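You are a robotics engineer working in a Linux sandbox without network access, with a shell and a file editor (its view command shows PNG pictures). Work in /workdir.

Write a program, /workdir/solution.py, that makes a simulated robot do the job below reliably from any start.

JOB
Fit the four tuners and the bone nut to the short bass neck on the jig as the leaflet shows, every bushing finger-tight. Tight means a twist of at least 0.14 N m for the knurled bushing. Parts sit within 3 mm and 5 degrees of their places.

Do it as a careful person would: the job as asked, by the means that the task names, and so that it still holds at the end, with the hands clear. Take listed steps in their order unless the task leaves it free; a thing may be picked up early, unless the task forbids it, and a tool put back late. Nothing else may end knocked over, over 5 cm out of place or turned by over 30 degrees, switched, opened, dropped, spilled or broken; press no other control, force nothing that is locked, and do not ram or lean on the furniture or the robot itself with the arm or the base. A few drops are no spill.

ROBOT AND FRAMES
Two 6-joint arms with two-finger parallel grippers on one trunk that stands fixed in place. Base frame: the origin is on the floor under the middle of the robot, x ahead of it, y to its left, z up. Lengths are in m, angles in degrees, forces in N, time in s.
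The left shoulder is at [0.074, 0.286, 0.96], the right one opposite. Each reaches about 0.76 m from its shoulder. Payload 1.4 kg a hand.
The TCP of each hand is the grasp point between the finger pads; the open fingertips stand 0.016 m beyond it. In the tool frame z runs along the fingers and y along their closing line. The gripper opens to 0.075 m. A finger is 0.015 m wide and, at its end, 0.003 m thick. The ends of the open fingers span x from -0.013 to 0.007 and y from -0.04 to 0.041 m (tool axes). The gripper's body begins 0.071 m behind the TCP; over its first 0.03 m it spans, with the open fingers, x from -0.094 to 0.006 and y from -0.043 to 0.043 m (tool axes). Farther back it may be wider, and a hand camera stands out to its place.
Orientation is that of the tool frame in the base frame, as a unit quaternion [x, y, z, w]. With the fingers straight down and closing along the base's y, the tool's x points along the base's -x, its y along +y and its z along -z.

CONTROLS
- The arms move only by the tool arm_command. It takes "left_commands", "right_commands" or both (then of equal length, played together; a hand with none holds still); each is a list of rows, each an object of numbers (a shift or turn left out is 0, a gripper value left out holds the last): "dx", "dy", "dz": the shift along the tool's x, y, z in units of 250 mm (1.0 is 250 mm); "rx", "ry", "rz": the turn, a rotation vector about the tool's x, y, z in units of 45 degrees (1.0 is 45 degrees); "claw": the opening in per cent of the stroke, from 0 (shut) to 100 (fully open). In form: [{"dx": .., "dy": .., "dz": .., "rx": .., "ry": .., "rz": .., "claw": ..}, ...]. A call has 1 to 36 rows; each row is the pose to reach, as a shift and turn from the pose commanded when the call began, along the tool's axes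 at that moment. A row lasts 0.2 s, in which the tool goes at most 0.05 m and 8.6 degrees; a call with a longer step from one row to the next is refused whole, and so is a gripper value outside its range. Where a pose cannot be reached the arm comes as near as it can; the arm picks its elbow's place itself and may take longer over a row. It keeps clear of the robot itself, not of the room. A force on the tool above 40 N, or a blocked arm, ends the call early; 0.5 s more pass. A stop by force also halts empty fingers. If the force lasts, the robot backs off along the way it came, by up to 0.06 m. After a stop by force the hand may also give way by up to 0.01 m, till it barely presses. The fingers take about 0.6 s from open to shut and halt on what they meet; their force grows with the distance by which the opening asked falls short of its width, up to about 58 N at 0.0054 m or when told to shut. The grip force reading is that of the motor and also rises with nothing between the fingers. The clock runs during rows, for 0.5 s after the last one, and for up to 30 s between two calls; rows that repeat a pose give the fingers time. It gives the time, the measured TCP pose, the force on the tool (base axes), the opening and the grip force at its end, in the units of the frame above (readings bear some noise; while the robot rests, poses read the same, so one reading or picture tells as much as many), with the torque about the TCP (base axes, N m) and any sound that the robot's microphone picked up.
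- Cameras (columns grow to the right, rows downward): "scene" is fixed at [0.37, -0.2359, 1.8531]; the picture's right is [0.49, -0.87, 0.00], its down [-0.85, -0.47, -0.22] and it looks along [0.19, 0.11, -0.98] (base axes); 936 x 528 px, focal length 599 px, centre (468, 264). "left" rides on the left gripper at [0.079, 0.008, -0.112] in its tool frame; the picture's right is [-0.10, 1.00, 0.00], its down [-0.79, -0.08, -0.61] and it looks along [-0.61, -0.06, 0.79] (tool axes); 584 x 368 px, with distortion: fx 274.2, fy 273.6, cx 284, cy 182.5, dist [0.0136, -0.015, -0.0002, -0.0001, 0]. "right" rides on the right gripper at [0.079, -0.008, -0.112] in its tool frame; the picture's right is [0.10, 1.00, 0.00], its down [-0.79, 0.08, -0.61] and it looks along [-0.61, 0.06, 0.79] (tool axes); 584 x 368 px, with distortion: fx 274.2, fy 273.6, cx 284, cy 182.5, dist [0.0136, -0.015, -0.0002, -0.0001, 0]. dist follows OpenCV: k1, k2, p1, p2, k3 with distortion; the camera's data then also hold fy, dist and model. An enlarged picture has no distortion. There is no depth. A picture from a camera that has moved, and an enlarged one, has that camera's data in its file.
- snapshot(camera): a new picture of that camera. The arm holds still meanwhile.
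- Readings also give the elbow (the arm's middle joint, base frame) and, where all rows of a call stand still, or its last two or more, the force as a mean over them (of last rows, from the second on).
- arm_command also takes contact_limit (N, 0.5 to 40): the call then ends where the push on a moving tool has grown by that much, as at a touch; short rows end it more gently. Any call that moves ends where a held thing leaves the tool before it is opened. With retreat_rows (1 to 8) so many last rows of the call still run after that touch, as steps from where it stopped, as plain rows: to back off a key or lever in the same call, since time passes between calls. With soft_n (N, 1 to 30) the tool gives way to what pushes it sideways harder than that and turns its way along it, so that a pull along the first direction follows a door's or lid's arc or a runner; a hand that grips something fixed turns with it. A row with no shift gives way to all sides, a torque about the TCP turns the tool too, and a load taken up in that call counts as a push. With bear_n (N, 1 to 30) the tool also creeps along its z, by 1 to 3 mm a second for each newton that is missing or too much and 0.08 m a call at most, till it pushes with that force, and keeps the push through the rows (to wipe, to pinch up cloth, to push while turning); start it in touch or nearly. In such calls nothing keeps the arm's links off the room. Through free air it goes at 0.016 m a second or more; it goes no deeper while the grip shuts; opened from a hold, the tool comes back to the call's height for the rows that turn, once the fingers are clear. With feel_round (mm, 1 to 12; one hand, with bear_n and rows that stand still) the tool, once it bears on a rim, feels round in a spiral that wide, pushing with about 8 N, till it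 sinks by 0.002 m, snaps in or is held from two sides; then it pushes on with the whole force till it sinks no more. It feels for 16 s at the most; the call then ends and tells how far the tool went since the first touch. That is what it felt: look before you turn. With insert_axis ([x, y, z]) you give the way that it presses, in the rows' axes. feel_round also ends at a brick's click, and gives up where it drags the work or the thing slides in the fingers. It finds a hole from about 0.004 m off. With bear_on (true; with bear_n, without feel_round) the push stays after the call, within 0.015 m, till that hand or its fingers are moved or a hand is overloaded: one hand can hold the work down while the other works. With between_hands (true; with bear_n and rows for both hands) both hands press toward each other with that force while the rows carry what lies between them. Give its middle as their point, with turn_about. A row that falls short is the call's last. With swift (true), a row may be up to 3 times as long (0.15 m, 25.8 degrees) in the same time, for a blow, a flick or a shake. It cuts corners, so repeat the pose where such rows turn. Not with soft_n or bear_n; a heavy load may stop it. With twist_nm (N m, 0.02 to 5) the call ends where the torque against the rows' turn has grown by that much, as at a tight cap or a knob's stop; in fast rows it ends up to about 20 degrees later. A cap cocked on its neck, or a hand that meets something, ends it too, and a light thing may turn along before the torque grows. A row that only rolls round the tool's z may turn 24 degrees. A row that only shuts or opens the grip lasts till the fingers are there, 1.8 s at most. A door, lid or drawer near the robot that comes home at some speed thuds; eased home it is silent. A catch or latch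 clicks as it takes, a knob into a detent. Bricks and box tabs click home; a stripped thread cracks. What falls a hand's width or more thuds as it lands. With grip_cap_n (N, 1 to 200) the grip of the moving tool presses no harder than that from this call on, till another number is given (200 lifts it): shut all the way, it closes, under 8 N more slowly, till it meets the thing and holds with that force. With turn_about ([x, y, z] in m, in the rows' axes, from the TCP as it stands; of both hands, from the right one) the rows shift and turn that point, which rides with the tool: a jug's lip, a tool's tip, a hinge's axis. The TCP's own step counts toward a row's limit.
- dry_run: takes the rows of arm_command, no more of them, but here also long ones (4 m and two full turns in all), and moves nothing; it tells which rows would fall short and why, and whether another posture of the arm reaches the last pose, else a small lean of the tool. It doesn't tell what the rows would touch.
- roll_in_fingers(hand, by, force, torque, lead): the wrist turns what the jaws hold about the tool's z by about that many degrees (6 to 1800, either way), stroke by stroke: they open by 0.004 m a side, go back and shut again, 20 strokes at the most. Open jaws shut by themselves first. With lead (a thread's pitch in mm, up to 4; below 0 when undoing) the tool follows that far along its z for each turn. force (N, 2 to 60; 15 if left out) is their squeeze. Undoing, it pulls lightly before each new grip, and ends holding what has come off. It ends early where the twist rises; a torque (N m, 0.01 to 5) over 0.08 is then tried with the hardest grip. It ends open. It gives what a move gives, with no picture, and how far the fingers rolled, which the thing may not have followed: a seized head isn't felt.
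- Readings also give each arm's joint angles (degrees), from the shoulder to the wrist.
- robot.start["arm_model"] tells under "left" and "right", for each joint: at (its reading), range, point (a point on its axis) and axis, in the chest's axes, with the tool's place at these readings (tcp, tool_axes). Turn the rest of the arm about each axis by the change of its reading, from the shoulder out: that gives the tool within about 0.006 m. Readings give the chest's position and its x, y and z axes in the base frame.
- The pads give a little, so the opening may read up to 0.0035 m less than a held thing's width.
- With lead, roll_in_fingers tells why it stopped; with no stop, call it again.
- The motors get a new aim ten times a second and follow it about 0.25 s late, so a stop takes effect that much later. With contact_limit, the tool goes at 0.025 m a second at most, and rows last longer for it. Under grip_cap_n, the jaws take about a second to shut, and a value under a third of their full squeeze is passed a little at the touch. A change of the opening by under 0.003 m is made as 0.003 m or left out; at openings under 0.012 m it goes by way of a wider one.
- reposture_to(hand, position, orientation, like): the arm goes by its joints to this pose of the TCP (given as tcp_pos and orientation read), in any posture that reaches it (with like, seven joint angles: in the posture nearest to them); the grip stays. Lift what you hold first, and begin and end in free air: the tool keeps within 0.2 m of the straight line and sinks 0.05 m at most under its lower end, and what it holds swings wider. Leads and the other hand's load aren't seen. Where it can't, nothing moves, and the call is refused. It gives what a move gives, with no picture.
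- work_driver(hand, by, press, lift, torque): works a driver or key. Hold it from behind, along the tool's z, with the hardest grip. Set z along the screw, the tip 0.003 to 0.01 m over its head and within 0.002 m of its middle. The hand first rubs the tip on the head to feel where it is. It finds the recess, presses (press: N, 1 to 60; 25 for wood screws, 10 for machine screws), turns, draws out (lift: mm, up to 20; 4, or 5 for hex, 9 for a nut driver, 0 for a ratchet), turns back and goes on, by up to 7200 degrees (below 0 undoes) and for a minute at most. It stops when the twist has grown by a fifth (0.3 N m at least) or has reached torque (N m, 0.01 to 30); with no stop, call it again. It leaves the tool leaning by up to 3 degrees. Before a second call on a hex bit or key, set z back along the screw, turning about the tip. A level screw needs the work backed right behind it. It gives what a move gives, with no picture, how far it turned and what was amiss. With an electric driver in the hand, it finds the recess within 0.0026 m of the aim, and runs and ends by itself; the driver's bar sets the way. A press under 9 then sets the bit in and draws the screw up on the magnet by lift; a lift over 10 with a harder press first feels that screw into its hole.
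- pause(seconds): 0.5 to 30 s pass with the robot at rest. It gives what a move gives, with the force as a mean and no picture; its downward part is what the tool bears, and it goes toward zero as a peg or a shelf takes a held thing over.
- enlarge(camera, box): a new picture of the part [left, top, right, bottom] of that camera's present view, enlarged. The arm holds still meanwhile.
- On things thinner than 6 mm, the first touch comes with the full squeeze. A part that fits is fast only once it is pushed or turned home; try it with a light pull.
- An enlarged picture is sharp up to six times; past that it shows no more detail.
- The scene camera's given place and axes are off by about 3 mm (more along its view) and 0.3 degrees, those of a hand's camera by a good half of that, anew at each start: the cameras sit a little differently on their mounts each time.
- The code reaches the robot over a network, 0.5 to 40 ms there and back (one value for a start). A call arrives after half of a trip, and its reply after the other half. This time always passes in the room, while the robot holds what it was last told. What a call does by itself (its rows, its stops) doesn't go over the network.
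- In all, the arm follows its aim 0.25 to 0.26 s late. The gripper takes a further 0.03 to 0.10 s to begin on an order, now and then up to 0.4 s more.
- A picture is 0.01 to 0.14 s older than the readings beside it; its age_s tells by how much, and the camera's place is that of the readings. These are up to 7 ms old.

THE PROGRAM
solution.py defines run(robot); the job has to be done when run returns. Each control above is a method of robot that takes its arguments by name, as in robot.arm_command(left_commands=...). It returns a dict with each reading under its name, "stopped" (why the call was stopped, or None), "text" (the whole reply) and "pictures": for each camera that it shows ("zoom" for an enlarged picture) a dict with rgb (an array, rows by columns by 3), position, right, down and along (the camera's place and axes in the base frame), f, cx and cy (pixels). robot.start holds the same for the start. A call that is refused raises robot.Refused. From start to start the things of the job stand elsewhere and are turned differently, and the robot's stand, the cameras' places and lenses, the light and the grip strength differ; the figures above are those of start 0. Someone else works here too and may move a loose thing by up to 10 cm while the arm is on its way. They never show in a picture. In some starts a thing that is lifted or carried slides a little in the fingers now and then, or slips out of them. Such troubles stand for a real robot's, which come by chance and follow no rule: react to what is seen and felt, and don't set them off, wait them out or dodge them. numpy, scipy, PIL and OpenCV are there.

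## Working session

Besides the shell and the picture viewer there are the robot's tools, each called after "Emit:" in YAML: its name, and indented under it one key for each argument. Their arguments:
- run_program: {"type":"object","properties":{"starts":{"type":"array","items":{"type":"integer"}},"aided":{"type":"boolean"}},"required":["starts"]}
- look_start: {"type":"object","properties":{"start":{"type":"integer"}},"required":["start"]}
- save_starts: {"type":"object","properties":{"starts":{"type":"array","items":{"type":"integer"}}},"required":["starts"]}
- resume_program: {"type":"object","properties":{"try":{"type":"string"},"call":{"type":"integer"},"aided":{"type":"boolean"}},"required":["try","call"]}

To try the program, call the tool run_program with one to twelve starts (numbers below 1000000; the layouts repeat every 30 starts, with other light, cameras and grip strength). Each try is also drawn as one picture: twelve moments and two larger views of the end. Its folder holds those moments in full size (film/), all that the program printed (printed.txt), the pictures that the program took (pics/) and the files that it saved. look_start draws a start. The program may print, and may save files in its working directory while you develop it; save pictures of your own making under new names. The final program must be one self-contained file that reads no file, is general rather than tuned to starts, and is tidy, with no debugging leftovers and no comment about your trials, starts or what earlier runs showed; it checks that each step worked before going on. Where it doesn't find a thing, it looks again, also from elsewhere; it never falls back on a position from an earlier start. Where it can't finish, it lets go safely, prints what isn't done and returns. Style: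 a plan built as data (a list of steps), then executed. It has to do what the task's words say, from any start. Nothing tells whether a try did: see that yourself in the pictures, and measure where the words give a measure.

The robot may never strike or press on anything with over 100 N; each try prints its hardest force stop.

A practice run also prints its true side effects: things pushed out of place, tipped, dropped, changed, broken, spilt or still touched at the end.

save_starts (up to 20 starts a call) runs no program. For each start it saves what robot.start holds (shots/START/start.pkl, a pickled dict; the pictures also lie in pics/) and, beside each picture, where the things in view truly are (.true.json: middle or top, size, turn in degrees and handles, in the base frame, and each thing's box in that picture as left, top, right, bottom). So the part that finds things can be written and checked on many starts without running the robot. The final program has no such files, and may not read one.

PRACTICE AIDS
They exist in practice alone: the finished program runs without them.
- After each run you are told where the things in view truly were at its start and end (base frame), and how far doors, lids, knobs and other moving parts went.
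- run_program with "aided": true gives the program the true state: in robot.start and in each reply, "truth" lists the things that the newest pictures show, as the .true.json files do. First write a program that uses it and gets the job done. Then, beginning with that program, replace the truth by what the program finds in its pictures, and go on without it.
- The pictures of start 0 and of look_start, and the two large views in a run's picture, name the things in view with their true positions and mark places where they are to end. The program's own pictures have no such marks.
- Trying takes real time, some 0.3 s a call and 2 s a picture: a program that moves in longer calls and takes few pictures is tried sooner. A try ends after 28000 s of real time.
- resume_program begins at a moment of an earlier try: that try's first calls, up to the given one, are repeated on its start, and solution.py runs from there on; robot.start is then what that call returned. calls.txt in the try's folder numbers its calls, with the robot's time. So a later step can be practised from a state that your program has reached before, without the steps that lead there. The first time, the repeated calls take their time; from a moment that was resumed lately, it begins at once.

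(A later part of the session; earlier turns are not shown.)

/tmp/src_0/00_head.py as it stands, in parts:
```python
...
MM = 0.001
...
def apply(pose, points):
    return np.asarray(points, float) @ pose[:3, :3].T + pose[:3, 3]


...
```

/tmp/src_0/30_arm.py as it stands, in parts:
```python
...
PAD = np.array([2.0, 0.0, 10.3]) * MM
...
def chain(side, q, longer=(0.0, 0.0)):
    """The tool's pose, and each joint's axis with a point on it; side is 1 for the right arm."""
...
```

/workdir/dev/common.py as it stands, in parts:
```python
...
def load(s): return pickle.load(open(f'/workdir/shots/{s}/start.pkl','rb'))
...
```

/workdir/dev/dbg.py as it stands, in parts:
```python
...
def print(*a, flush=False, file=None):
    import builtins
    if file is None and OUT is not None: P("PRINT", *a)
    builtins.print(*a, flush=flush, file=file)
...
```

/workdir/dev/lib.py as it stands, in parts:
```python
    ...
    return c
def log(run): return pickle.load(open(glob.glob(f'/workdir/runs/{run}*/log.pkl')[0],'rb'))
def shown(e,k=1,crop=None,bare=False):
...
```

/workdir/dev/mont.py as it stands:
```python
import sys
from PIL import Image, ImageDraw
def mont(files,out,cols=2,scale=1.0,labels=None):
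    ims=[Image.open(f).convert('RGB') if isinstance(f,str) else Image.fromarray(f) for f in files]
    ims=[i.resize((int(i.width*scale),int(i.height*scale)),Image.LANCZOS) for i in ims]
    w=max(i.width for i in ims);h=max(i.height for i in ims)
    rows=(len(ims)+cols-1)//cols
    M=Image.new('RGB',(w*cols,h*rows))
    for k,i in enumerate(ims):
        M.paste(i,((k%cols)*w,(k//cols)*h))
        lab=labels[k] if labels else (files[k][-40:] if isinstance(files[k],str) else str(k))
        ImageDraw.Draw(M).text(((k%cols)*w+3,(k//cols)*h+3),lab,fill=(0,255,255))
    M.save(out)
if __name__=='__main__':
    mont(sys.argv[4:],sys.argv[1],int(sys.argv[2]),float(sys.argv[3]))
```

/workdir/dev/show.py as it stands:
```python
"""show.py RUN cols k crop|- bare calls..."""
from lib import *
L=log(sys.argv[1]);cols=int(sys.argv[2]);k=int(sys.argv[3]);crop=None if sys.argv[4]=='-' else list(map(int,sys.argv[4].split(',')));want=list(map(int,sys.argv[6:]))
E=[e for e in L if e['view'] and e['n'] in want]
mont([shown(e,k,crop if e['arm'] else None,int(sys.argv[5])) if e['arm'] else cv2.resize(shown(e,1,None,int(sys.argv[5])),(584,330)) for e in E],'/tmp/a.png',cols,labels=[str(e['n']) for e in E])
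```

```bash
cd /workdir; awk '/STEP bushing 4 on/,0' runs/032_start8/log.txt | sed -n 50,80p; echo; awk '/STEP tuner 2 in/,/STEP tuner 3/' runs/032_start12/log.txt | cut -c1-150 | head -90
```

```text
[431 679s]  settle [-0.3 -0.  -0.5  0.4 -0.5  1.5]
[432 682s]  press [ 0.2  1.1 -5.6  0.2  0.5 -0.1] of 12.5 F [-2.0, -0.1, 1.5] part [711.8 225.3  70.9]
[433 682s] look l [ 0.1 -0.4  0.3 -0.   0.  -0. ] q 0.75 n 504 cpu 0.3 el 43/37 c 8
[433 682s]  refit bushing [-0.   0.   0.   0.1 -0.  -0. ] q 0.81 n 66 at [   3.  -134.5   71.2]
[435 684s] look l [-0.1 -0.3 -0.6 -0.   0.  -0. ] q 0.72 n 499 cpu 0.2 el 43/36 c 8
[435 684s]  refit bushing [-0.   0.   0.   0.1 -0.1 -0. ] q 0.82 n 66 at [   2.4 -134.4   78. ]
[436 685s]  settle [-2.5 -0.6 -2.   0.1 -1.   1.6] -> [ 0.1 -0.1 -3.4  0.7 -1.7  0.8] 1 steps 
[437 685s] look l [-0.1 -0.2 -0.3 -0.   0.  -0. ] q 0.72 n 505 cpu 0.2 el 43/36 c 8
[437 685s]  refit bushing [-0.   0.   0.   0.1 -0.1 -0. ] q 0.81 n 66 at [   0.1 -135.1   79.1]
[437 685s]  settle [ 0.1  0.1 -3.1  0.6 -1.6  0.8]
[438 688s]  press [ -2.6   0.3 -10.2   0.1   1.1   0. ] of 15.1 F [-4.0, 0.7, 1.2] part [706.  224.7  68.8]
[439 688s] look l [ 0.2 -0.1  0.6 -0.  -0.   0. ] q 0.76 n 541 cpu 0.3 el 43/36 c 8
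[439 688s]  refit bushing [-0.  -0.  -0.   0.1 -0.1 -0. ] q 0.79 n 66 at [  -2.7 -134.8   69.4]
[441 690s] look l [-0.2 -0.1 -0.4 -0.   0.  -0. ] q 0.72 n 508 cpu 0.2 el 42/34 c 8
[441 690s]  refit bushing [-0.  -0.   0.   0.  -0.1 -0. ] q 0.76 n 69 at [  -1.1 -134.9   82.9]
[442 692s]  settle [ 6.  -0.7 -6.9  0.5 -2.2  0.8] -> [-0.   0.4 -2.   0.6 -0.8  0.8] 1 steps 
[443 692s] look l [ 0.1  0.2  0.3 -0.   0.   0. ] q 0.72 n 488 cpu 0.4 el 41/34 c 8
[443 692s]  refit bushing [-0.  -0.   0.  -0.  -0.1 -0. ] q 0.76 n 69 at [   4.  -135.7   78.4]
[443 692s]  settle [-0.   0.2 -2.4  0.6 -0.7  0.8]
[444 694s]  press [ -2.2   0.3 -14.5   0.1   1.1  -0. ] of 14.4 F [-1.6, 0.0, 0.8] part [710.4 224.   63.8]
[445 694s] look l [ 0.1  0.1  0.2  0.  -0.   0. ] q 0.77 n 508 cpu 0.5 el 41/34 c 8
[445 694s]  refit bushing [-0.  -0.   0.   0.  -0.1 -0. ] q 0.77 n 70 at [   1.7 -135.3   64.1]
[446 696s]  settle [ 0.2  0.1 -4.1  0.5 -1.7  0.8] -> [ 0.1 -0.  -3.7  0.5 -1.7  0.8] 1 steps 
[447 698s]  press [ 1.3  0.1 -3.2  0.   0.1  0. ] of 10.2 F [-3.2, 1.0, 1.2] part [711.8 224.3  60.5]
[449 701s]  fingers 34.0 -> 34.0  0 N
[451 703s] look l [ 0.2  0.  -0.1 -0.  -0.   0. ] q 0.71 n 388 cpu 0.4 el 37/29 c 8
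[451 703s]  refit bushing [0. 0. 0. 0. 0. 0.] q 0.12 n 77 at [   0.  -135.    53.5]
[453 710s] ABOVE bushing None q 0.22 n 136
[453 710s] PRINT bushing 4 on its post: the bushing does not sit in its place
[462 710s] SURVEY [('rest', 1), ('nut', 1)]
[462 710s] PRINT bushing 4 on its post: no loose bushing is to be seen

[70 84s] STEP tuner 2 in its pocket
[70 84s] LEG tuner left 492,370 y65 l52 -> 708,376 y-18 l52 w 11.8 tilt 0.0 last cost 1.0 cpu 1.9
[72 89s] look l [-0.3 -0.3  0.7 -0.2 -0.2  0. ] q 0.75 n 671 cpu 0.4 el 110/113 c -9
[72 89s]  refit tuner [ 0.6  0.7  0.  -0.   0.   0.5] q 0.58 n 152 at [-218.3  -42.    -0. ]
[73 90s]  settle [ 3.6  0.8  4.4  0.3 -0.8  1.1] -> [-0.3  0.8  2.7  0.4  0.7  0.5] 1 steps 
[75 92s] look l [-0.1  0.7  0.  -0.2 -0.  -0. ] q 0.67 n 773 cpu 0.4 el 110/113 c -9
[75 92s]  refit tuner [ 0.1 -0.   0.  -0.   0.   0.1] q 0.53 n 133 at [-218.2  -42.    -0. ]
[77 95s]  settle [ 0.8  0.5 -3.8  0.6  0.7  0.7] -> [ 0.4  0.  -0.3  0.3  0.7  0.7] 2 steps 
[78 97s]  fingers 4.8 -> 10.8  34 N
[81 103s] look l [-0.3  0.5 -0.8  0.3  0.1  0.1] q 0.71 n 791 cpu 0.4 el 50/56 c -9
[81 103s]  refit tuner [-0.1 -0.3  0.6 -0.7  0.2  0.2] q 0.66 n 126 at [ -3.9 -45.2  40.5]
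[82 104s]  settle [ 8.8  1.1 -9.5  0.6 -2.2 -1.3] -> [ 0.5 -0.4  0.4 -0.3  0.1 -0.5] 1 steps 
[83 104s] look l [ 0.2  0.2  0.2 -0.  -0.   0.1] q 0.68 n 764 cpu 0.5 el 50/56 c -9
[83 104s]  refit tuner [-0.1 -0.1  0.1 -0.6  0.3  0.1] q 0.58 n 127 at [  1.7 -44.3  31. ]
[83 104s]  settle [ 0.5 -0.4 -0.   0.2 -0.2 -0.7]
[84 107s]  press [-1.2 -0.9 -7.8 -0.1  0.5 -0.1] of 13.0 F [-3.4, -0.8, 1.8] part [714.2 373.3  23.2]
[85 107s] look l [ 0.3  0.3  0.4 -0.   0.1  0.1] q 0.63 n 729 cpu 0.5 el 50/56 c -9
[85 107s]  refit tuner [-0.1 -0.1  0.  -0.4  0.1 -0.1] q 0.52 n 127 at [  0.3 -45.   23.6]
[87 109s] look l [-0.1 -0.5 -0.1  0.  -0.   0. ] q 0.68 n 787 cpu 0.4 el 50/56 c -9
[87 109s]  refit tuner [ 0.  -0.1  0.1 -0.3 -0.1  0.1] q 0.59 n 124 at [  0.9 -44.5  31.7]
[87 109s]  settle [ 0.5 -0.2 -0.7  1.  -0.6 -0.8]
[88 112s]  press [-1.7 -1.1 -7.1 -0.1  0.6 -0.1] of 13.7 F [-3.5, -0.5, 1.6] part [712.9 372.9  24.5]
[89 112s] look l [ 0.1  0.1  0.2 -0.   0.   0.1] q 0.63 n 732 cpu 0.2 el 50/56 c -9
[89 112s]  refit tuner [-0.1 -0.  -0.  -0.1  0.1 -0. ] q 0.53 n 124 at [ -1.2 -45.5  24.7]
[91 114s] look l [-0.1 -0.2 -0.2  0.  -0.  -0. ] q 0.66 n 769 cpu 0.2 el 50/56 c -9
[91 114s]  refit tuner [-0.  -0.  -0.  -0.   0.   0.1] q 0.53 n 126 at [ -2.3 -45.3  28.9]
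[94 117s]  settle [ 4.8  0.6  2.1  1.2 -1.2 -0.9] -> [-0.2 -0.3 -2.   0.5  0.3 -0.2] 3 steps 
[95 117s] look l [ 0.2 -0.1  0.3  0.  -0.  -0. ] q 0.69 n 787 cpu 0.2 el 50/56 c -9
[95 117s]  refit tuner [ 0.   0.   0.1 -0.  -0.1 -0. ] q 0.60 n 125 at [  4.1 -44.2  33.3]
[95 117s]  settle [-0.3 -0.2 -2.3  0.5  0.4 -0.2]
[96 120s]  press [-2.5 -1.1 -9.8 -0.2  0.8 -0.1] of 15.3 F [-2.2, -1.4, 1.1] part [715.1 373.1  23.5]
[97 120s] look l [-0.   0.1  0.   0.   0.1  0. ] q 0.62 n 742 cpu 0.2 el 50/56 c -9
[97 120s]  refit tuner [-0.  -0.  -0.   0.   0.1 -0.1] q 0.50 n 125 at [  0.9 -45.4  23.4]
[99 121s] look l [-0.2  0.  -0.3 -0.  -0.  -0. ] q 0.64 n 772 cpu 0.2 el 50/56 c -9
[99 121s]  refit tuner [-0.  0.  0.  0.  0. -0.] q 0.52 n 124 at [ -0.4 -45.7  26.8]
[100 123s]  settle [-0.7  0.7  4.2  0.6 -0.3  0. ] -> [ 0.7  0.6  0.3  0.3 -0.5  0.4] 1 steps 
[101 123s] look l [-0.   0.2 -0.1  0.  -0.  -0. ] q 0.67 n 783 cpu 0.2 el 51/56 c -9
[101 123s]  refit tuner [ 0.  -0.1  0.1 -0.1 -0.1  0.3] q 0.56 n 124 at [ -0.6 -45.3  30.6]
[101 123s]  settle [ 0.6  0.5  0.4  0.4 -0.4  0.2]
[102 125s]  press [-1.1 -0.6 -5.9 -0.1  0.5 -0. ] of 12.6 F [-2.9, -0.6, 2.5] part [712.  372.5  24.7]
[103 125s] look l [ 0.1  0.3  0.2 -0.   0.   0. ] q 0.63 n 716 cpu 0.3 el 50/56 c -9
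[103 125s]  refit tuner [-0.   0.  -0.   0.1  0.  -0. ] q 0.51 n 124 at [ -1.9 -45.7  24.9]
[105 127s] look l [-0.1  0.3 -0.1  0.  -0.  -0. ] q 0.66 n 778 cpu 0.2 el 51/56 c -9
[105 127s]  refit tuner [-0.   0.   0.   0.  -0.   0.1] q 0.54 n 124 at [ -2.5 -45.8  29.4]
[106 128s]  settle [ 6.1  1.3  1.6  0.4 -0.8  0.2] -> [-0.6  0.   3.   0.   0.9  0.2] 1 steps 
[107 128s] look l [-0.   0.1  0.1  0.  -0.  -0. ] q 0.64 n 750 cpu 0.2 el 50/56 c -9
[107 128s]  refit tuner [0. 0. 0. 0. 0. 0.] q 0.56 n 124 at [  3.8 -44.5  28.1]
[107 128s]  settle [-0.5 -0.1  2.9  0.   0.9  0.1]
[108 131s]  press [-0.5  0.3 -3.2 -0.   0.1  0. ] of 10.1 F [-1.4, -0.1, 2.0] part [717.3 374.3  24.9]
[109 131s] look l [ 0.1 -0.1  0.1 -0.   0.   0. ] q 0.64 n 734 cpu 0.2 el 50/56 c -9
[109 131s]  refit tuner [ 0.   0.   0.   0.1 -0.   0.1] q 0.53 n 124 at [  3.4 -44.3  25. ]
[111 133s] look l [-0.1  0.1 -0.2  0.  -0.  -0. ] q 0.67 n 781 cpu 0.2 el 51/56 c -9
[111 133s]  refit tuner [-0. -0. -0. -0. -0.  0.] q 0.57 n 123 at [  3.5 -44.6  30.8]
[112 134s]  settle [-4.5 -0.4  0.2  0.1  0.7 -0. ] -> [-0.6  0.3  2.9  0.2 -0.3  0. ] 1 steps 
[113 134s] look l [-0.1  0.  -0.1 -0.  -0.   0. ] q 0.65 n 773 cpu 0.2 el 50/56 c -9
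[113 134s]  refit tuner [-0.   0.   0.   0.   0.   0.1] q 0.55 n 123 at [ -1.2 -45.3  28. ]
[113 134s]  settle [-0.5  0.2  3.   0.2 -0.3 -0.1]
[114 137s]  press [-0.8  0.3 -3.2 -0.1  0.3 -0. ] of 10.0 F [-3.6, -0.2, 3.1] part [711.8 373.4  24.8]
[115 137s] look l [ 0.2 -0.2  0.2 -0.   0.   0. ] q 0.63 n 723 cpu 0.2 el 50/56 c -9
[115 137s]  refit tuner [-0.1 -0.  -0.   0.   0.1 -0. ] q 0.53 n 124 at [ -2.1 -45.4  25. ]
[116 138s] PRINT tuner 2 in its pocket: the tuner does not go into its place
[118 142s] look l [ 0.2 -1.6  0.4 -0.2 -0.2 -0.1] q 0.78 n 620 cpu 0.4 el 109/112 c -9
[118 142s]  refit tuner [-0.2 -0.1 -0.2 -0.2  0.3 -0.3] q 0.46 n 125 at [-222.   -44.4   15.9]
[119 144s]  settle [11.9  1.7 -0.9  1.  -3.5  0.8] -> [ 0.5  0.3 -1.9  0.7 -0.4  0.2] 1 steps 
[120 146s]  press [ -6.5   0.5 -16.4   0.1   2.1   0. ] of 16.9 F [-0.8, 0.9, 2.0] part [496.2 377.1   0.4]
[122 148s]  fingers 26.8 -> 26.8  0 N
[134 157s] SURVEY [('washer', 4), ('bushing', 4), ('tuner', 3), ('neck', 1), ('rest', 1), ('nut', 1)]
[134 157s] LEG tuner left 493,370 y70 l52 -> 707,375 y-12 l52 w 11.8 tilt 0.0 last cost 1.0 cpu 1.8
[136 170s] look l [-0.6  0.6 -0.7 -0.1  0.1 -0.1] q 0.74 n 665 cpu 0.4 el 105/108 c -9
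[136 170s]  refit tuner [ 0.3  0.   0.  -0.   0.   0.2] q 0.49 n 152 at [-218.5  -42.4   -0. ]
[137 172s]  settle [ 3.6 -2.9  2.3  0.5 -0.8  0.4] -> [ 2.  -0.2  0.8  0.  -0.   0.3] 1 steps 
[139 174s] look l [ 0.3  0.6  0.1 -0.1 -0.  -0.1] q 0.72 n 746 cpu 0.4 el 105/108 c -9
[139 174s]  refit tuner [ 0.1  0.5  0.  -0.  -0.  -0.1] q 0.57 n 131 at [-218.4  -41.9   -0. ]
[142 177s]  settle [ 2.1 -0.3 -4.   0.2 -0.   0.3] -> [ 0.1 -0.2 -0.5  0.7  0.2  0.5] 3 steps 
[143 180s]  fingers 4.8 -> 11.0  34 N
[146 185s] look l [-0.  -0.1 -0.5  0.3  0.1  0.1] q 0.70 n 780 cpu 0.3 el 53/59 c -9
[146 185s]  refit tuner [ 0.  -0.2  0.5 -0.4  0.1  0.1] q 0.66 n 118 at [ -4.8 -44.4  39.1]
[147 187s]  settle [ 9.3  0.1 -8.1  0.3 -2.3 -1.3] -> [ 0.1 -0.3  3.1 -0.4  0.1 -0.4] 1 steps 
[148 187s] look l [ 0.   0.2 -0.1  0.   0.   0.1] q 0.66 n 789 cpu 0.4 el 53/59 c -9
[148 187s]  refit tuner [ 0.  -0.1  0.1 -0.3  0.1  0.1] q 0.62 n 118 at [  1.2 -44.4  27.9]
[148 187s]  settle [ 0.  -0.4  3.1 -0.   0.  -0.5]
[149 189s]  press [-1.4  0.1 -8.4 -0.1  0.6  0. ] of 9.9 F [-2.4, -0.7, 1.4] part [713.5 374.1  19.5]
[150 189s] look l [ 0.9 -0.2  0.5  0.1  0.3 -0. ] q 0.66 n 777 cpu 0.3 el 53/58 c -8
[150 189s]  refit tuner [-0.1 -0.1  0.  -0.1  0.2 -0.3] q 0.60 n 100 at [  0.  -44.6  19.9]
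[152 192s]  fingers 30.0 -> 30.0  0 N
[154 194s] look l [-0.3 -0.1 -0.1 -0.1 -0.1  0. ] q 0.70 n 634 cpu 0.2 el 53/58 c -8
[154 194s]  refit tuner [-0.1  0.  -0.4 -0.1 -0.2  0. ] q 0.79 n 126 at [ -0.1 -45.   17.6]
[154 194s]   expect nothing:
[156 200s] ABOVE tuner [ -4.2 -92.2  18. ] q 0.36 n 299
[156 200s] STEP tuner 3 in its pocket
```

```bash
cd /workdir/dev; cat > t70.py <<'E'
from lib import *
S=pickle.load(open(glob.glob(f'/workdir/runs/{sys.argv[1]}*/sends.pkl')[0],'rb'))
a,b=int(sys.argv[2]),int(sys.argv[3])
for s in S:
    if a<=s['n']<=b:
        side=s['side'];T0,T1=chain(side,s['q0'])[0],chain(side,s['q1'])[0]
        print(s['n'],s['by'][0][:6],'daim',s['aims'][-1]-s['aim0'],'dr',s['r1']-s['r0'],'lag',s['aims'][-1]-s['r1'],'dpad',(apply(T1,PAD)-apply(T0,PAD))/MM,'F',s['force'])
print('r',s['r1'],'bias',s['bias'])
E
python t70.py 032_start7 530 546; python t70.py 032_start1 300 310
```

```text
530 step daim [ 0.26  1.19 -0.11  1.39  0.17 -0.07] dr [0.07 0.06 0.08 0.5  0.07 0.  ] lag [-0.03 -0.38  0.18  0.31  0.55 -0.1 ] dpad [-2.63  1.27 -1.18] F [-0.3, 0.1, -0.3]
531 follow daim [ 0.06  7.18  0.13 -5.54 -1.42 -0.01] dr [ 0.08  5.48  0.35 -5.29 -0.29  0.1 ] lag [-0.05  1.32 -0.03  0.06 -0.58 -0.2 ] dpad [  2.35  -3.32 -38.32] F [0.2, 0.3, 0.8]
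533 step daim [0.09 0.57 0.3  0.34 0.87 0.11] dr [ 0.02  0.59 -0.01 -0.    0.09 -0.  ] lag [ 0.03  1.3   0.28  0.41  0.2  -0.09] dpad [-1.57  1.2  -4.32] F [-0.8, 0.4, 3.6]
534 step daim [ 0.02  0.19 -0.01  0.18  0.16 -0.  ] dr [ 0.02  0.01  0.02  0.02 -0.01 -0.1 ] lag [0.03 1.48 0.24 0.57 0.37 0.  ] dpad [-0.26  0.   -0.2 ] F [-1.6, 0.3, 3.4]
535 step daim [ 0.02  0.19  0.02 -1.05  0.17  1.29] dr [-0.03  0.05 -0.01 -0.09  0.01  0.3 ] lag [ 0.08  1.62  0.28 -0.39  0.53  1.  ] dpad [ 0.2   0.14 -0.3 ] F [-1.3, 1.3, 3.7]
536 step daim [-0.57  0.18  0.01 -0.11 -1.3   0.32] dr [-0.12 -0.02  0.05 -0.13 -0.09  0.59] lag [-0.37  1.83  0.23 -0.37 -0.67  0.72] dpad [0.19 0.51 0.01] F [-1.0, 0.0, 3.4]
537 step daim [ 0.36 -2.03  1.29 -0.1   1.04 -2.24] dr [ 0.02 -0.16  0.13  0.01 -0.11 -1.  ] lag [-0.03 -0.05  1.4  -0.48  0.47 -0.53] dpad [ 0.16 -0.51  0.76] F [1.9, -2.0, 4.4]
538 step daim [ 0.02 -0.16  0.21  0.01  0.17 -0.18] dr [-0.01 -0.    0.01  0.01  0.   -0.1 ] lag [-0.   -0.21  1.6  -0.48  0.64 -0.61] dpad [ 0.02  0.07 -0.02] F [1.8, -2.2, 4.3]
539 step daim [-0.01 -0.    0.16  0.01  0.17 -0.18] dr [ 0.09 -0.17  0.27 -0.24  0.11 -0.01] lag [-0.1  -0.04  1.49 -0.23  0.71 -0.78] dpad [-0.38 -0.15  0.21] F [3.0, -0.8, 4.5]
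540 step daim [ 0.08  1.65 -0.97 -0.26  0.17  0.85] dr [-0.03  0.11  0.04 -0.17 -0.03  0.01] lag [ 0.02  1.49  0.48 -0.32  0.9   0.06] dpad [ 0.13  0.13 -0.92] F [-0.3, 0.2, 5.6]
541 step daim [-0.03 -1.57  1.24 -0.15  0.17  0.01] dr [ 0.01 -0.08 -0.05  0.09  0.09 -0.  ] lag [-0.02 -0.    1.76 -0.56  0.98  0.07] dpad [0.31 0.04 0.68] F [2.4, -1.2, 5.4]
542 step daim [ 0.01  1.7  -1.24  0.07  0.17  1.77] dr [-0.01  0.05  0.12 -0.3   0.11  1.3 ] lag [-0.    1.65  0.4  -0.18  1.04  0.54] dpad [-0.44  0.52 -0.81] F [-1.3, 1.2, 5.5]
543 step daim [-0.01 -1.73  1.31 -0.29  0.17 -1.99] dr [ 0.11 -0.16  0.09 -0.09  0.09 -0.4 ] lag [-0.12  0.08  1.63 -0.39  1.12 -1.05] dpad [ 0.3  -0.73  0.87] F [2.6, -2.6, 4.7]
544 step daim [ 0.11 -0.16  0.16 -0.09  0.17  1.  ] dr [-0.07 -0.07  0.09 -0.02 -0.07 -0.01] lag [ 0.06 -0.01  1.71 -0.45  1.36 -0.05] dpad [-0.03  0.35  0.19] F [0.8, -0.8, 4.1]
545 step daim [-0.07  1.75 -1.18 -0.05 -1.71 -0.01] dr [-0.06  0.13  0.05 -0.17 -0.21  0.01] lag [ 0.05  1.61  0.48 -0.33 -0.14 -0.06] dpad [-0.13 -0.13 -0.98] F [-0.9, -0.3, 5.6]
546 step daim [-0.07  0.67 -2.08  2.53 -0.24 -1.33] dr [-0.01  0.64 -1.3   1.68 -0.09 -0.7 ] lag [-0.01  1.64 -0.3   0.52 -0.29 -0.68] dpad [-0.21  0.   -0.12] F [-2.8, 1.4, 1.6]
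r [-84.33 -19.63 115.39  68.43  90.03  -3.91] bias [-0.15  0.49  0.86 -1.49  0.51 -0.38]
300 step daim [ 0.16  2.13  0.48 -2.94 -0.61  0.23] dr [ 0.05  2.09  0.19 -1.71 -0.09  0.3 ] lag [-0.02  1.38 -0.05 -0.61  0.2   0.54] dpad [  0.4   -1.   -20.04] F [0.5, -0.3, 1.4]
301 step daim [ 0.05 -1.56  0.21  1.68 -0.09 -1.73] dr [ 0.11 -0.1   0.48 -0.03  0.1  -0.4 ] lag [-0.08 -0.08 -0.32  1.1   0.02 -0.79] dpad [-1.65 -0.88 -2.11] F [1.4, 0.4, -0.6]
303 press daim [ 0.11  2.62  0.47 -1.26  0.1   0.79] dr [ 0.    0.85  0.02  0.04 -0.1   0.  ] lag [ 0.03  1.69  0.13 -0.21  0.21  0.  ] dpad [-2.52 -0.61 -9.69] F [-1.1, -1.2, 2.3]
305 step daim [ 0.    0.29  0.03 -1.86 -0.1  -0.  ] dr [-0.03  0.41 -0.03 -1.13  0.01  0.1 ] lag [ 0.06  1.57  0.19 -0.94  0.1  -0.1 ] dpad [ 3.07  0.67 -1.47] F [-0.9, -0.5, 1.1]
306 press daim [-0.03  1.08 -0.03  0.8   0.01  0.1 ] dr [ 0.04  1.08 -0.17  0.15 -0.01  0.  ] lag [-0.01  1.57  0.32 -0.29  0.12 -0.  ] dpad [ -2.86  -0.86 -11.18] F [-2.3, 0.1, 1.9]
307 let_go daim [ 0.04 -1.72 -0.16  0.12 -0.01  0.  ] dr [-0.03 -0.05  0.03 -0.09  0.01 -0.  ] lag [ 0.06 -0.1   0.13 -0.07  0.11  0.  ] dpad [0.31 0.38 0.57] F [-1.0, -0.6, 0.6]
308 finger daim [0. 0. 0. 0. 0. 0.] dr [ 0.04 -0.04  0.08 -0.1  -0.01  0.  ] lag [ 0.02 -0.06  0.05  0.03  0.12 -0.  ] dpad [ 0.15 -0.46  0.15] F [1.6, -0.1, 0.5]
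309 follow daim [ 0.01 -4.94  0.13  3.15 -0.    0.  ] dr [-0.02 -2.96  0.01  2.99  0.   -0.  ] lag [ 0.05 -2.05  0.17  0.19  0.11  0.  ] dpad [-2.78 -0.12 25.14] F [2.0, -0.1, -1.6]
r [-77.97 -19.99 114.72  69.31  91.27   2.51] bias [ 0.01 -0.   -0.06 -0.32  0.11 -0.15]
```

```bash
cd /workdir/dev; sed -i "s/runs\/{sys.argv\[1\]}\*\//runs\/{sys.argv[1]}\//" t70.py; sed -i "s/def log(run): return pickle.load(open(glob.glob(f'\/workdir\/runs\/{run}\*\/log.pkl')\[0\],'rb'))/def log(run): return pickle.load(open(sorted(glob.glob(f'\/workdir\/runs\/{run}*\/log.pkl'),key=len)[0],'rb'))/" lib.py; python t70.py 032_start1 300 311; python show.py 032_start7 2 2 - 0 358 390 532 631
```

```text
301 step daim [ 0.33  2.98 -1.31 -1.25  1.54 -0.57] dr [ 0.16  2.8  -0.29 -0.29  1.38  0.  ] lag [-0.14  0.89 -0.24 -1.25  0.53 -0.1 ] dpad [ -4.18   2.06 -26.65] F [-5.3, -0.3, -0.4]
302 step daim [ 0.16 -1.32 -0.21 -0.18 -0.67 -0.85] dr [ 0.04 -0.12  0.08 -0.42 -0.08 -0.4 ] lag [-0.02 -0.31 -0.52 -1.01 -0.05 -0.54] dpad [ 1.84 -0.17  1.42] F [-2.2, -0.7, -0.3]
304 press daim [ 0.04  2.84  0.03  0.89 -0.08  0.46] dr [ 0.06  1.29 -0.39  0.02 -0.02  0.01] lag [-0.04  1.24 -0.11 -0.14 -0.11 -0.09] dpad [ -1.69  -0.95 -10.88] F [-4.4, -0.4, 0.4]
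306 step daim [ 0.06  0.4  -0.36 -1.33 -0.02 -1.21] dr [-0.    0.97 -1.33  0.08  0.   -0.6 ] lag [ 0.02  0.67  0.87 -1.55 -0.13 -0.7 ] dpad [ 2.69  0.82 -2.2 ] F [-6.9, -0.4, -0.1]
307 step daim [-0.   -1.18 -1.32  2.43  0.   -0.18] dr [-0.01  0.45 -3.96  2.63  0.   -0.1 ] lag [ 0.03 -0.96  3.51 -1.75 -0.13 -0.78] dpad [ 3.74  0.63 14.79] F [-3.7, 0.1, -0.7]
308 step daim [-0.01  0.46  0.16 -1.13  0.01  1.4 ] dr [ 0.01 -0.39  2.3  -2.2  -0.    0.3 ] lag [ 0.01 -0.12  1.37 -0.68 -0.12  0.31] dpad [ 1.04 -0.2  -6.27] F [3.5, 1.1, 3.5]
309 press daim [ 0.01  3.2  -1.42  0.34 -0.   -0.46] dr [ 0.03  0.52 -0.5  -0.52  0.02 -0.01] lag [-0.01  2.56  0.45  0.18 -0.14 -0.14] dpad [ 2.83  0.12 -1.62] F [1.4, 0.7, 6.9]
310 let_go daim [ 0.03 -3.08 -0.42 -0.57  0.01 -0.  ] dr [ 0.06 -0.14  0.07 -0.21  0.08  0.  ] lag [-0.03 -0.38 -0.04 -0.17 -0.21 -0.15] dpad [ 1.01 -0.22  1.38] F [-1.6, 0.0, 1.6]
311 finger daim [0. 0. 0. 0. 0. 0.] dr [-0.03 -0.01 -0.    0.   -0.09 -0.  ] lag [-0.   -0.37 -0.04 -0.17 -0.12 -0.14] dpad [0.01 0.05 0.09] F [-1.8, -0.2, 0.0]
r [-80.01 -20.14 115.25  69.6   90.51   0.4 ] bias [-0.01  0.21 -0.15  0.3  -0.14 -0.06]
```

View /tmp/a.png

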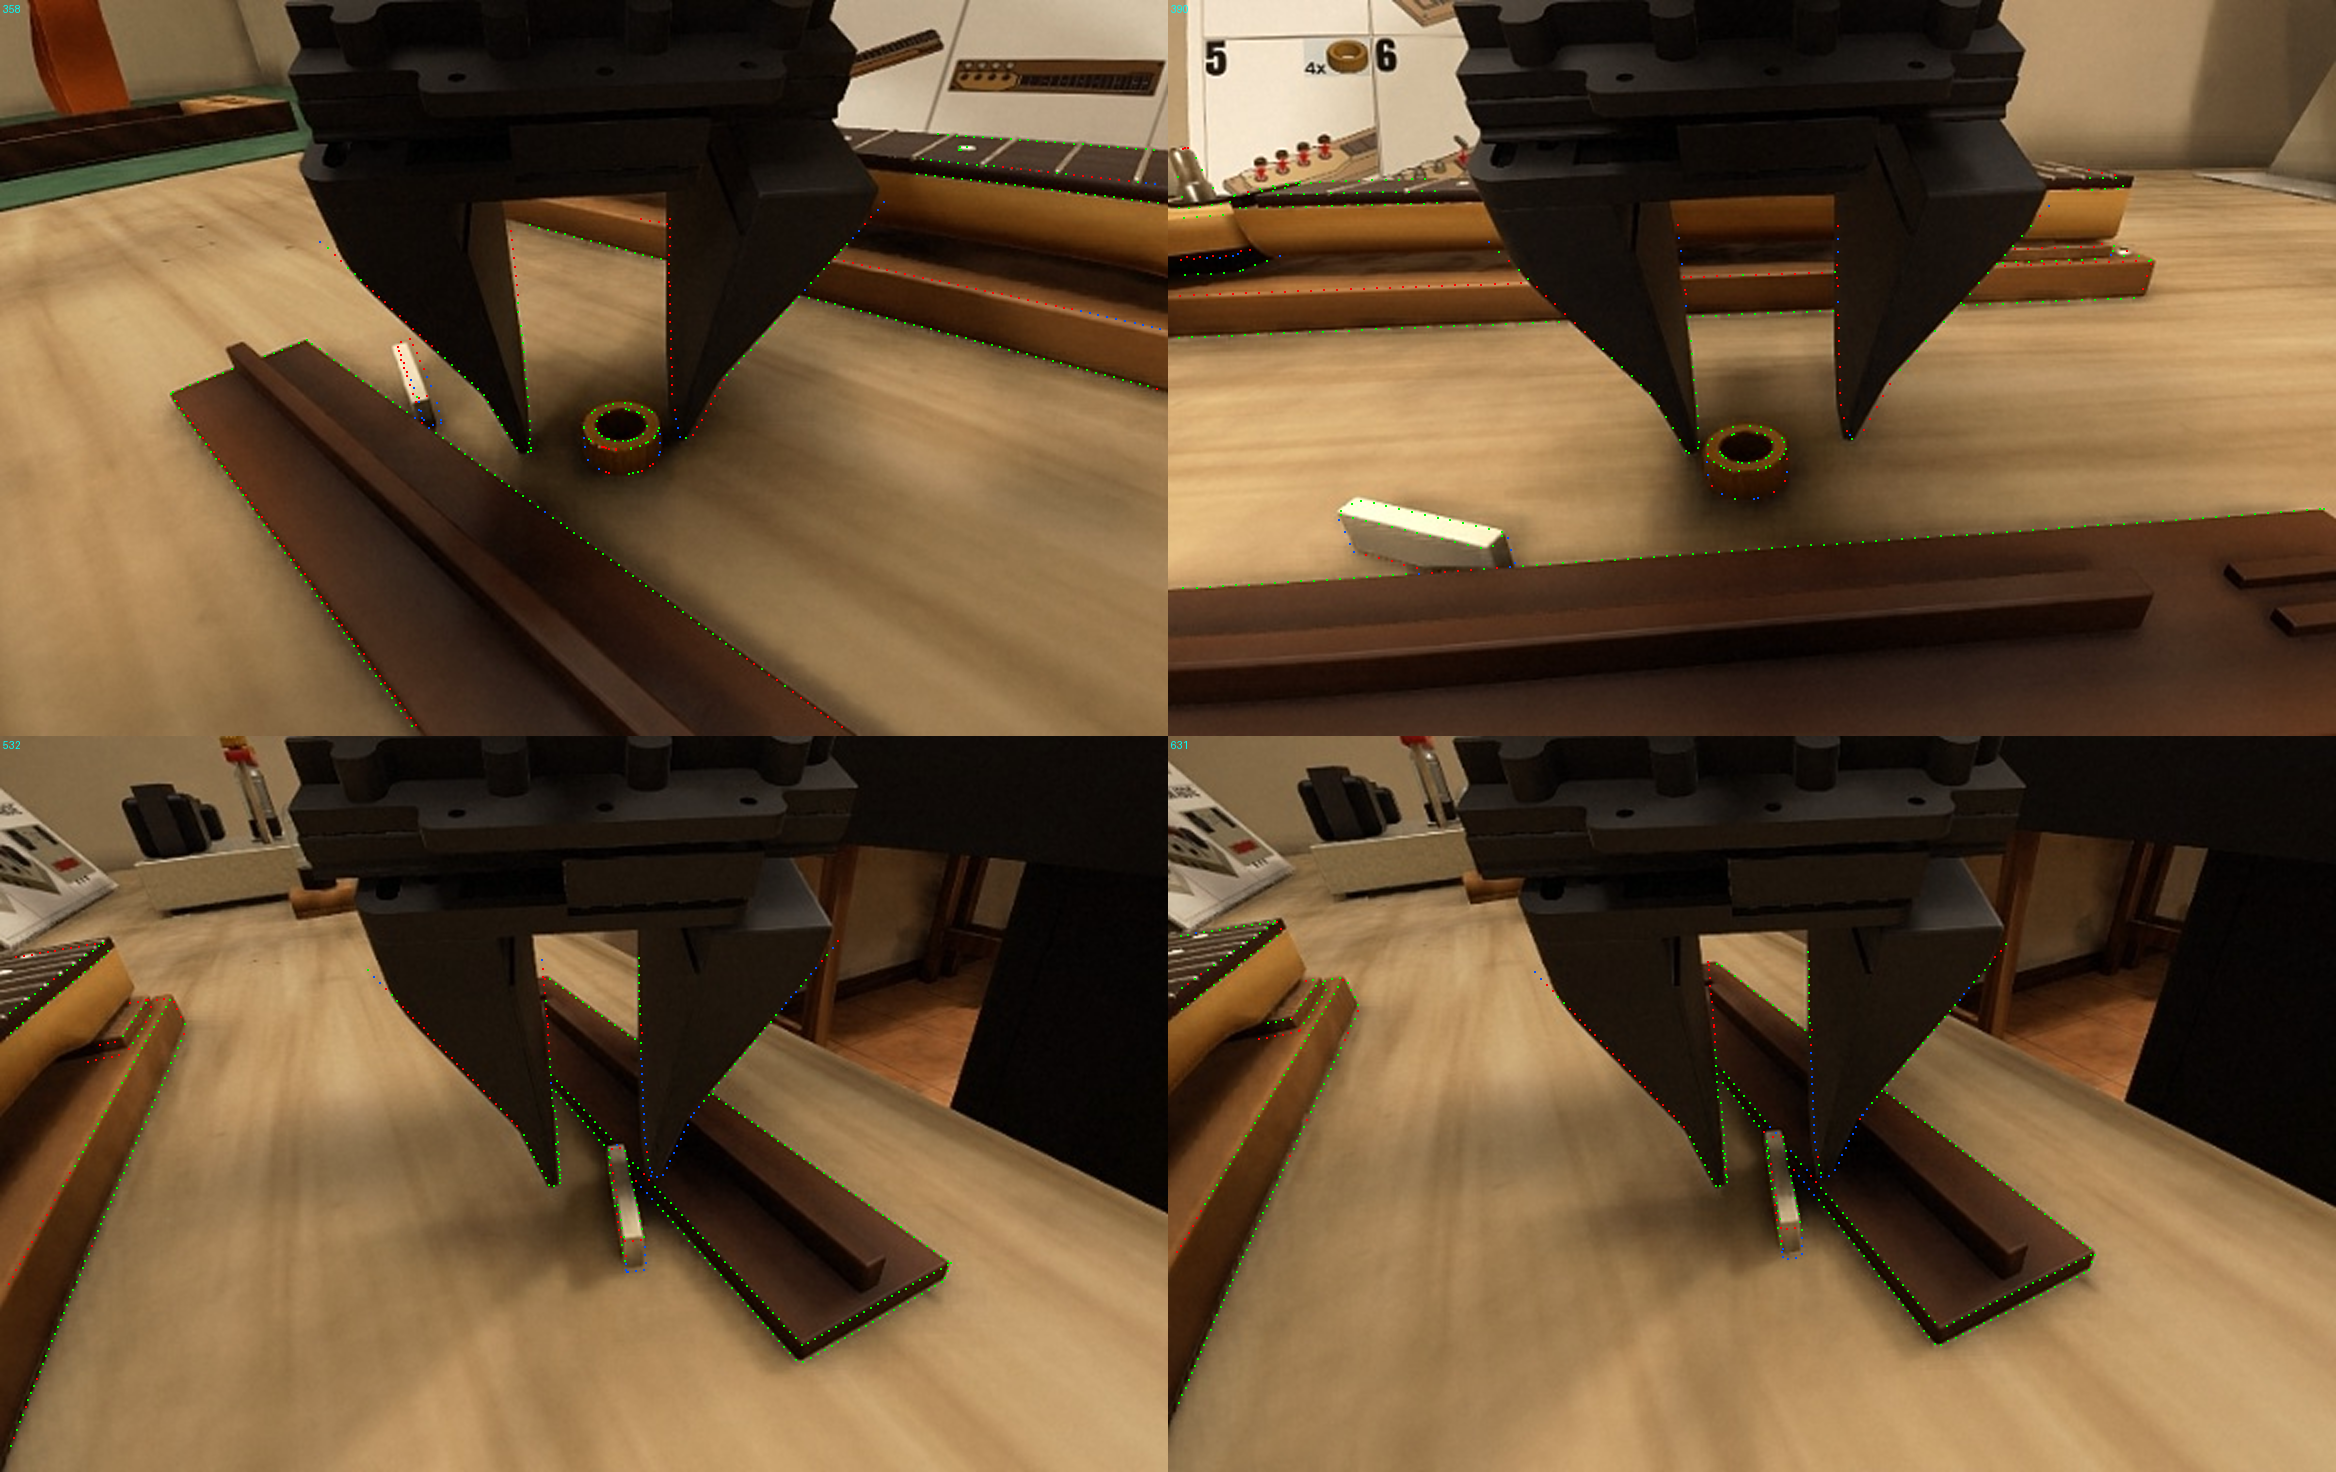

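```bash
cd /workdir/dev; python t70.py 032_start8 416 451; python t70.py 032_start7 355 372;python show.py 032_start8 2 4 170,40,420,240 1 419 433 445 451
```

```text
416 step daim [-0.03  0.01 -0.05 -1.97 -1.1  -1.2 ] dr [ 0.01 -0.06  0.61 -0.91 -0.2  -0.8 ] lag [-0.03 -0.23 -1.54 -0.21 -0.64 -0.32] dpad [ 0.81 -0.2  -1.2 ] F [2.1, -0.8, -1.0]
418 press daim [0.01 2.75 0.61 0.55 0.76 0.41] dr [-0.01  0.71  0.02 -0.29  0.1  -0.  ] lag [-0.01  1.81 -0.95  0.62  0.02  0.1 ] dpad [-0.63  0.51 -7.23] F [-4.4, 0.4, 0.0]
420 follow daim [-0.01 -4.57  0.02  1.18  0.1  -0.  ] dr [-0.03 -1.13 -0.28  1.13  0.01 -0.  ] lag [ 0.01 -1.63 -0.66  0.67  0.12  0.1 ] dpad [-0.32  0.36 11.45] F [2.2, 0.9, -0.7]
422 step daim [-0.03  1.34 -0.28 -1.67  0.01 -0.  ] dr [ 0.06 -0.01 -0.03 -0.83  0.08  0.  ] lag [-0.08 -0.28 -0.91 -0.18  0.04  0.09] dpad [ 3.04 -0.83  2.4 ] F [-3.1, 0.6, -1.5]
423 step daim [ 0.06  0.03  1.13  0.61  0.08 -1.31] dr [-0.    0.04  0.03  0.11  0.   -0.9 ] lag [-0.02 -0.29  0.19  0.32  0.12 -0.32] dpad [-0.6   0.83 -0.98] F [-3.1, -0.5, -0.6]
425 press daim [-0.    3.39 -1.13  0.06 -0.    0.43] dr [-0.01  1.43 -0.4   0.19  0.   -0.  ] lag [-0.01  1.67 -0.54  0.19  0.12  0.11] dpad [ -2.27   0.32 -13.56] F [-2.7, 0.7, 0.9]
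427 follow daim [-0.01 -4.43 -0.39  1.67  0.   -0.  ] dr [ 0.05 -0.23 -0.9   1.42 -0.01  0.  ] lag [-0.07 -2.53 -0.04  0.43  0.14  0.11] dpad [-0.89 -0.55  5.1 ] F [-1.1, -0.3, -1.2]
429 step daim [ 0.05 -0.19 -0.9  -1.84 -0.01  0.94] dr [ 0.01 -0.44 -1.43 -0.22  0.02  0.49] lag [-0.03 -2.28  0.5  -1.18  0.1   0.55] dpad [ 7.58 -1.33 15.35] F [0.4, 0.3, -1.4]
430 step daim [ 0.01  4.3  -1.43  3.12  0.02 -1.2 ] dr [-0.09  1.21 -0.89  1.31 -0.1  -0.1 ] lag [ 0.07  0.81 -0.05  0.63  0.23 -0.55] dpad [ -3.66   1.23 -10.67] F [-4.4, 0.5, 0.4]
432 press daim [-0.09  1.84 -0.89 -0.43 -0.1   0.65] dr [-0.09  1.12 -1.23  0.66 -0.   -0.2 ] lag [ 0.07  1.53  0.29 -0.46  0.13  0.3 ] dpad [ 0.14  1.16 -5.69] F [-2.0, -0.1, 1.5]
434 follow daim [-0.09 -4.48 -1.23  2.1  -0.   -0.2 ] dr [-0.03 -0.78 -0.35  0.94 -0.02  0.  ] lag [ 0.01 -2.18 -0.58  0.7   0.14  0.1 ] dpad [-0.23  0.35  8.69] F [-1.1, -0.5, -2.2]
436 step daim [-0.03  1.69 -0.35  1.15 -0.02  1.51] dr [-0.01  0.06 -0.53  1.19  0.    1.1 ] lag [-0.01 -0.54 -0.41  0.66  0.12  0.51] dpad [-2.37 -0.53  0.07] F [-1.7, 0.3, -1.3]
438 press daim [-0.01  3.43 -0.53 -0.53  0.   -0.42] dr [-0.    0.91 -0.01  0.19  0.    0.  ] lag [-0.02  1.98 -0.93 -0.06  0.12  0.09] dpad [ -2.73   0.32 -10.46] F [-4.0, 0.7, 1.2]
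440 follow daim [-0.   -4.94 -0.01  1.62  0.   -0.  ] dr [-0.02 -1.03 -1.01  1.2   0.01 -0.  ] lag [ 0.   -1.92  0.07  0.36  0.12  0.09] dpad [ 1.89  0.07 15.29] F [5.8, -0.3, 0.3]
442 step daim [-0.02  4.23 -1.01 -2.95  0.01 -0.  ] dr [ 0.04  1.1  -0.32 -1.62  0.01 -0.  ] lag [-0.06  1.2  -0.62 -0.97  0.11  0.09] dpad [ 4.8  -0.96 -5.98] F [-2.4, 0.1, 0.4]
444 press daim [ 0.04  1.63 -0.32  1.07  0.01 -0.  ] dr [-0.01  1.37  0.04 -0.29 -0.02  0.01] lag [-0.01  1.47 -0.98  0.39  0.15  0.08] dpad [ -2.26   0.31 -14.7 ] F [-1.6, 0.0, 0.8]
446 step daim [-0.01  0.19  0.04 -0.27 -0.02  0.01] dr [-0.01  0.05 -0.03 -0.01  0.   -0.  ] lag [-0.01  1.61 -0.91  0.12  0.12  0.09] dpad [ 0.01  0.09 -0.36] F [-1.8, -0.4, -0.4]
447 press daim [-0.01  0.68 -0.03 -0.01  0.   -0.  ] dr [-0.02  0.91 -1.1   0.29  0.   -0.  ] lag [-0.    1.38  0.16 -0.18  0.12  0.09] dpad [ 1.15  0.1  -3.3 ] F [-3.2, 1.0, 1.2]
448 let_go daim [-0.02 -1.85 -1.1   0.31  0.01 -0.  ] dr [-0.03 -0.35 -1.65  1.14  0.01 -0.  ] lag [ 0.01 -0.12  0.71 -1.01  0.12  0.09] dpad [ 3.17  0.06 12.35] F [-5.0, 0.2, -0.6]
449 finger daim [0. 0. 0. 0. 0. 0.] dr [ 0.05  0.18 -0.23  0.17 -0.01  0.  ] lag [-0.04 -0.3   0.94 -1.19  0.13  0.09] dpad [-0.23 -0.64 -0.82] F [3.3, -0.6, -0.4]
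450 follow daim [ 0.02 -4.39 -1.88  3.69 -0.    0.  ] dr [-0.02 -3.21 -1.39  1.72  0.   -0.  ] lag [-0.   -1.48  0.45  0.79  0.12  0.09] dpad [ 5.06 -0.36 41.12] F [4.0, 0.4, -0.1]
r [-82.   -20.81 114.17  69.68  90.2   -1.5 ] bias [-0.02 -0.19 -0.83  0.19  0.13  0.09]
356 step daim [-1.18 -1.21  1.19  0.02 -0.76 -2.31] dr [-1.12 -0.01  0.07  0.08  0.01 -0.8 ] lag [-0.34 -0.17  0.47 -0.45 -0.23 -0.85] dpad [ 5.28  8.29 -0.31] F [2.1, -1.0, 0.3]
357 follow daim [ 0.26  6.34  0.03 -3.93 -0.02  0.75] dr [ 0.08  4.88  0.53 -3.25  0.01  0.09] lag [-0.16  1.29 -0.03 -1.12 -0.26 -0.19] dpad [ -3.81   2.55 -41.86] F [-2.5, 1.5, 3.6]
359 step daim [ 0.08 -1.41  1.78 -1.36 -0.94  0.81] dr [ 0.05 -0.29  0.48 -0.52 -0.12  0.1 ] lag [-0.12  0.17  1.27 -1.96 -1.08  0.52] dpad [-0.07 -0.97  0.44] F [1.9, -2.0, 6.3]
360 step daim [ 0.05 -0.3   0.4  -0.58  0.83 -0.59] dr [-0.06 -0.17  0.31 -0.3   0.02 -0.1 ] lag [-0.02  0.05  1.36 -2.24 -0.26  0.03] dpad [0.36 0.43 0.14] F [1.0, -2.4, 4.0]
361 step daim [-0.06 -0.17  0.35 -0.53 -0.88 -0.1 ] dr [ 0.03 -0.14  0.29 -0.29 -0.01 -0.  ] lag [-0.1   0.01  1.42 -2.48 -1.13 -0.07] dpad [-0.13 -0.21 -0.06] F [1.9, -2.4, 4.5]
362 step daim [ 0.03 -0.13  0.33 -0.47  0.89 -0.  ] dr [ 0.04 -0.45  0.9  -0.83  0.08  0.  ] lag [-0.11  0.32  0.85 -2.13 -0.33 -0.08] dpad [-0.15  0.05  0.02] F [1.6, -0.9, 4.6]
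363 step daim [ 0.04 -0.45  0.82 -0.95  0.09  0.  ] dr [ 0.04 -0.21  0.4  -0.4   0.02 -0.  ] lag [-0.12  0.08  1.27 -2.68 -0.26 -0.07] dpad [-0.12 -0.29  0.09] F [1.7, -2.6, 5.1]
364 step daim [ 0.04 -0.21  0.41 -0.56  0.02 -0.  ] dr [ 0.01 -0.    0.01  0.01 -0.   -0.  ] lag [-0.08 -0.12  1.68 -3.25 -0.24 -0.07] dpad [-0.08 -0.01 -0.01] F [0.6, -2.6, 5.5]
365 step daim [ 0.01 -0.    0.15 -0.17 -0.   -0.  ] dr [ 0.01 -0.13  0.32 -0.36 -0.   -0.01] lag [-0.09  0.01  1.51 -3.05 -0.24 -0.07] dpad [ 0.02 -0.18 -0.19] F [1.5, -1.8, 4.2]
366 step daim [ 0.01 -0.13  0.22 -0.29 -0.01  0.74] dr [-0.08 -0.4   0.78 -0.72 -0.01  0.1 ] lag [ 0.01  0.28  0.96 -2.62 -0.24  0.57] dpad [0.42 0.52 0.13] F [1.9, -2.0, 4.8]
367 step daim [-0.09  2.57 -3.61  2.81  0.83  0.17] dr [-0.02  0.9  -1.59  1.52  0.01 -0.  ] lag [-0.06  1.95 -1.07 -1.33  0.58  0.75] dpad [-0.11  0.36 -0.93] F [-4.7, 4.0, 2.7]
368 step daim [-0.01 -1.84  2.64 -2.23 -0.82 -0.79] dr [ 0.05 -0.   -0.11 -0.01 -0.02 -0.1 ] lag [-0.13  0.11  1.68 -3.55 -0.23  0.06] dpad [ 0.14 -0.84  0.51] F [-0.7, -0.3, 3.6]
369 step daim [ 0.06  0.    0.14 -0.16  0.91 -0.1 ] dr [-0.03 -0.5   1.01 -0.99  0.11 -0.  ] lag [-0.04  0.62  0.82 -2.72  0.58 -0.04] dpad [0.48 0.4  0.09] F [-0.8, -0.7, 5.3]
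370 step daim [-0.04  1.69 -2.18  0.98 -0.78 -0.01] dr [ 0.03  0.13 -0.12  0.16 -0.11 -0.09] lag [-0.11  2.18 -1.24 -1.91 -0.1   0.05] dpad [-0.79 -0.09 -0.62] F [-4.4, 4.4, 4.1]
371 step daim [-0.34 -1.88  2.65 -1.66 -1.03 -0.09] dr [-0.12 -0.33  0.53 -0.65 -0.09 -0.31] lag [-0.33  0.62  0.88 -2.92 -1.03  0.26] dpad [0.93 0.13 0.6 ] F [1.5, -2.4, 5.3]
372 step daim [ 0.24  1.82 -2.29  1.05 -0.18  0.63] dr [ 0.09  0.33 -0.51  0.47 -0.1   0.1 ] lag [-0.17  2.12 -0.9  -2.34 -1.11  0.79] dpad [-0.73 -0.74 -0.63] F [-4.8, 4.0, 4.5]
r [-84.33 -19.63 115.39  68.43  90.03  -3.91] bias [-0.15  0.49  0.86 -1.49  0.51 -0.38]
```

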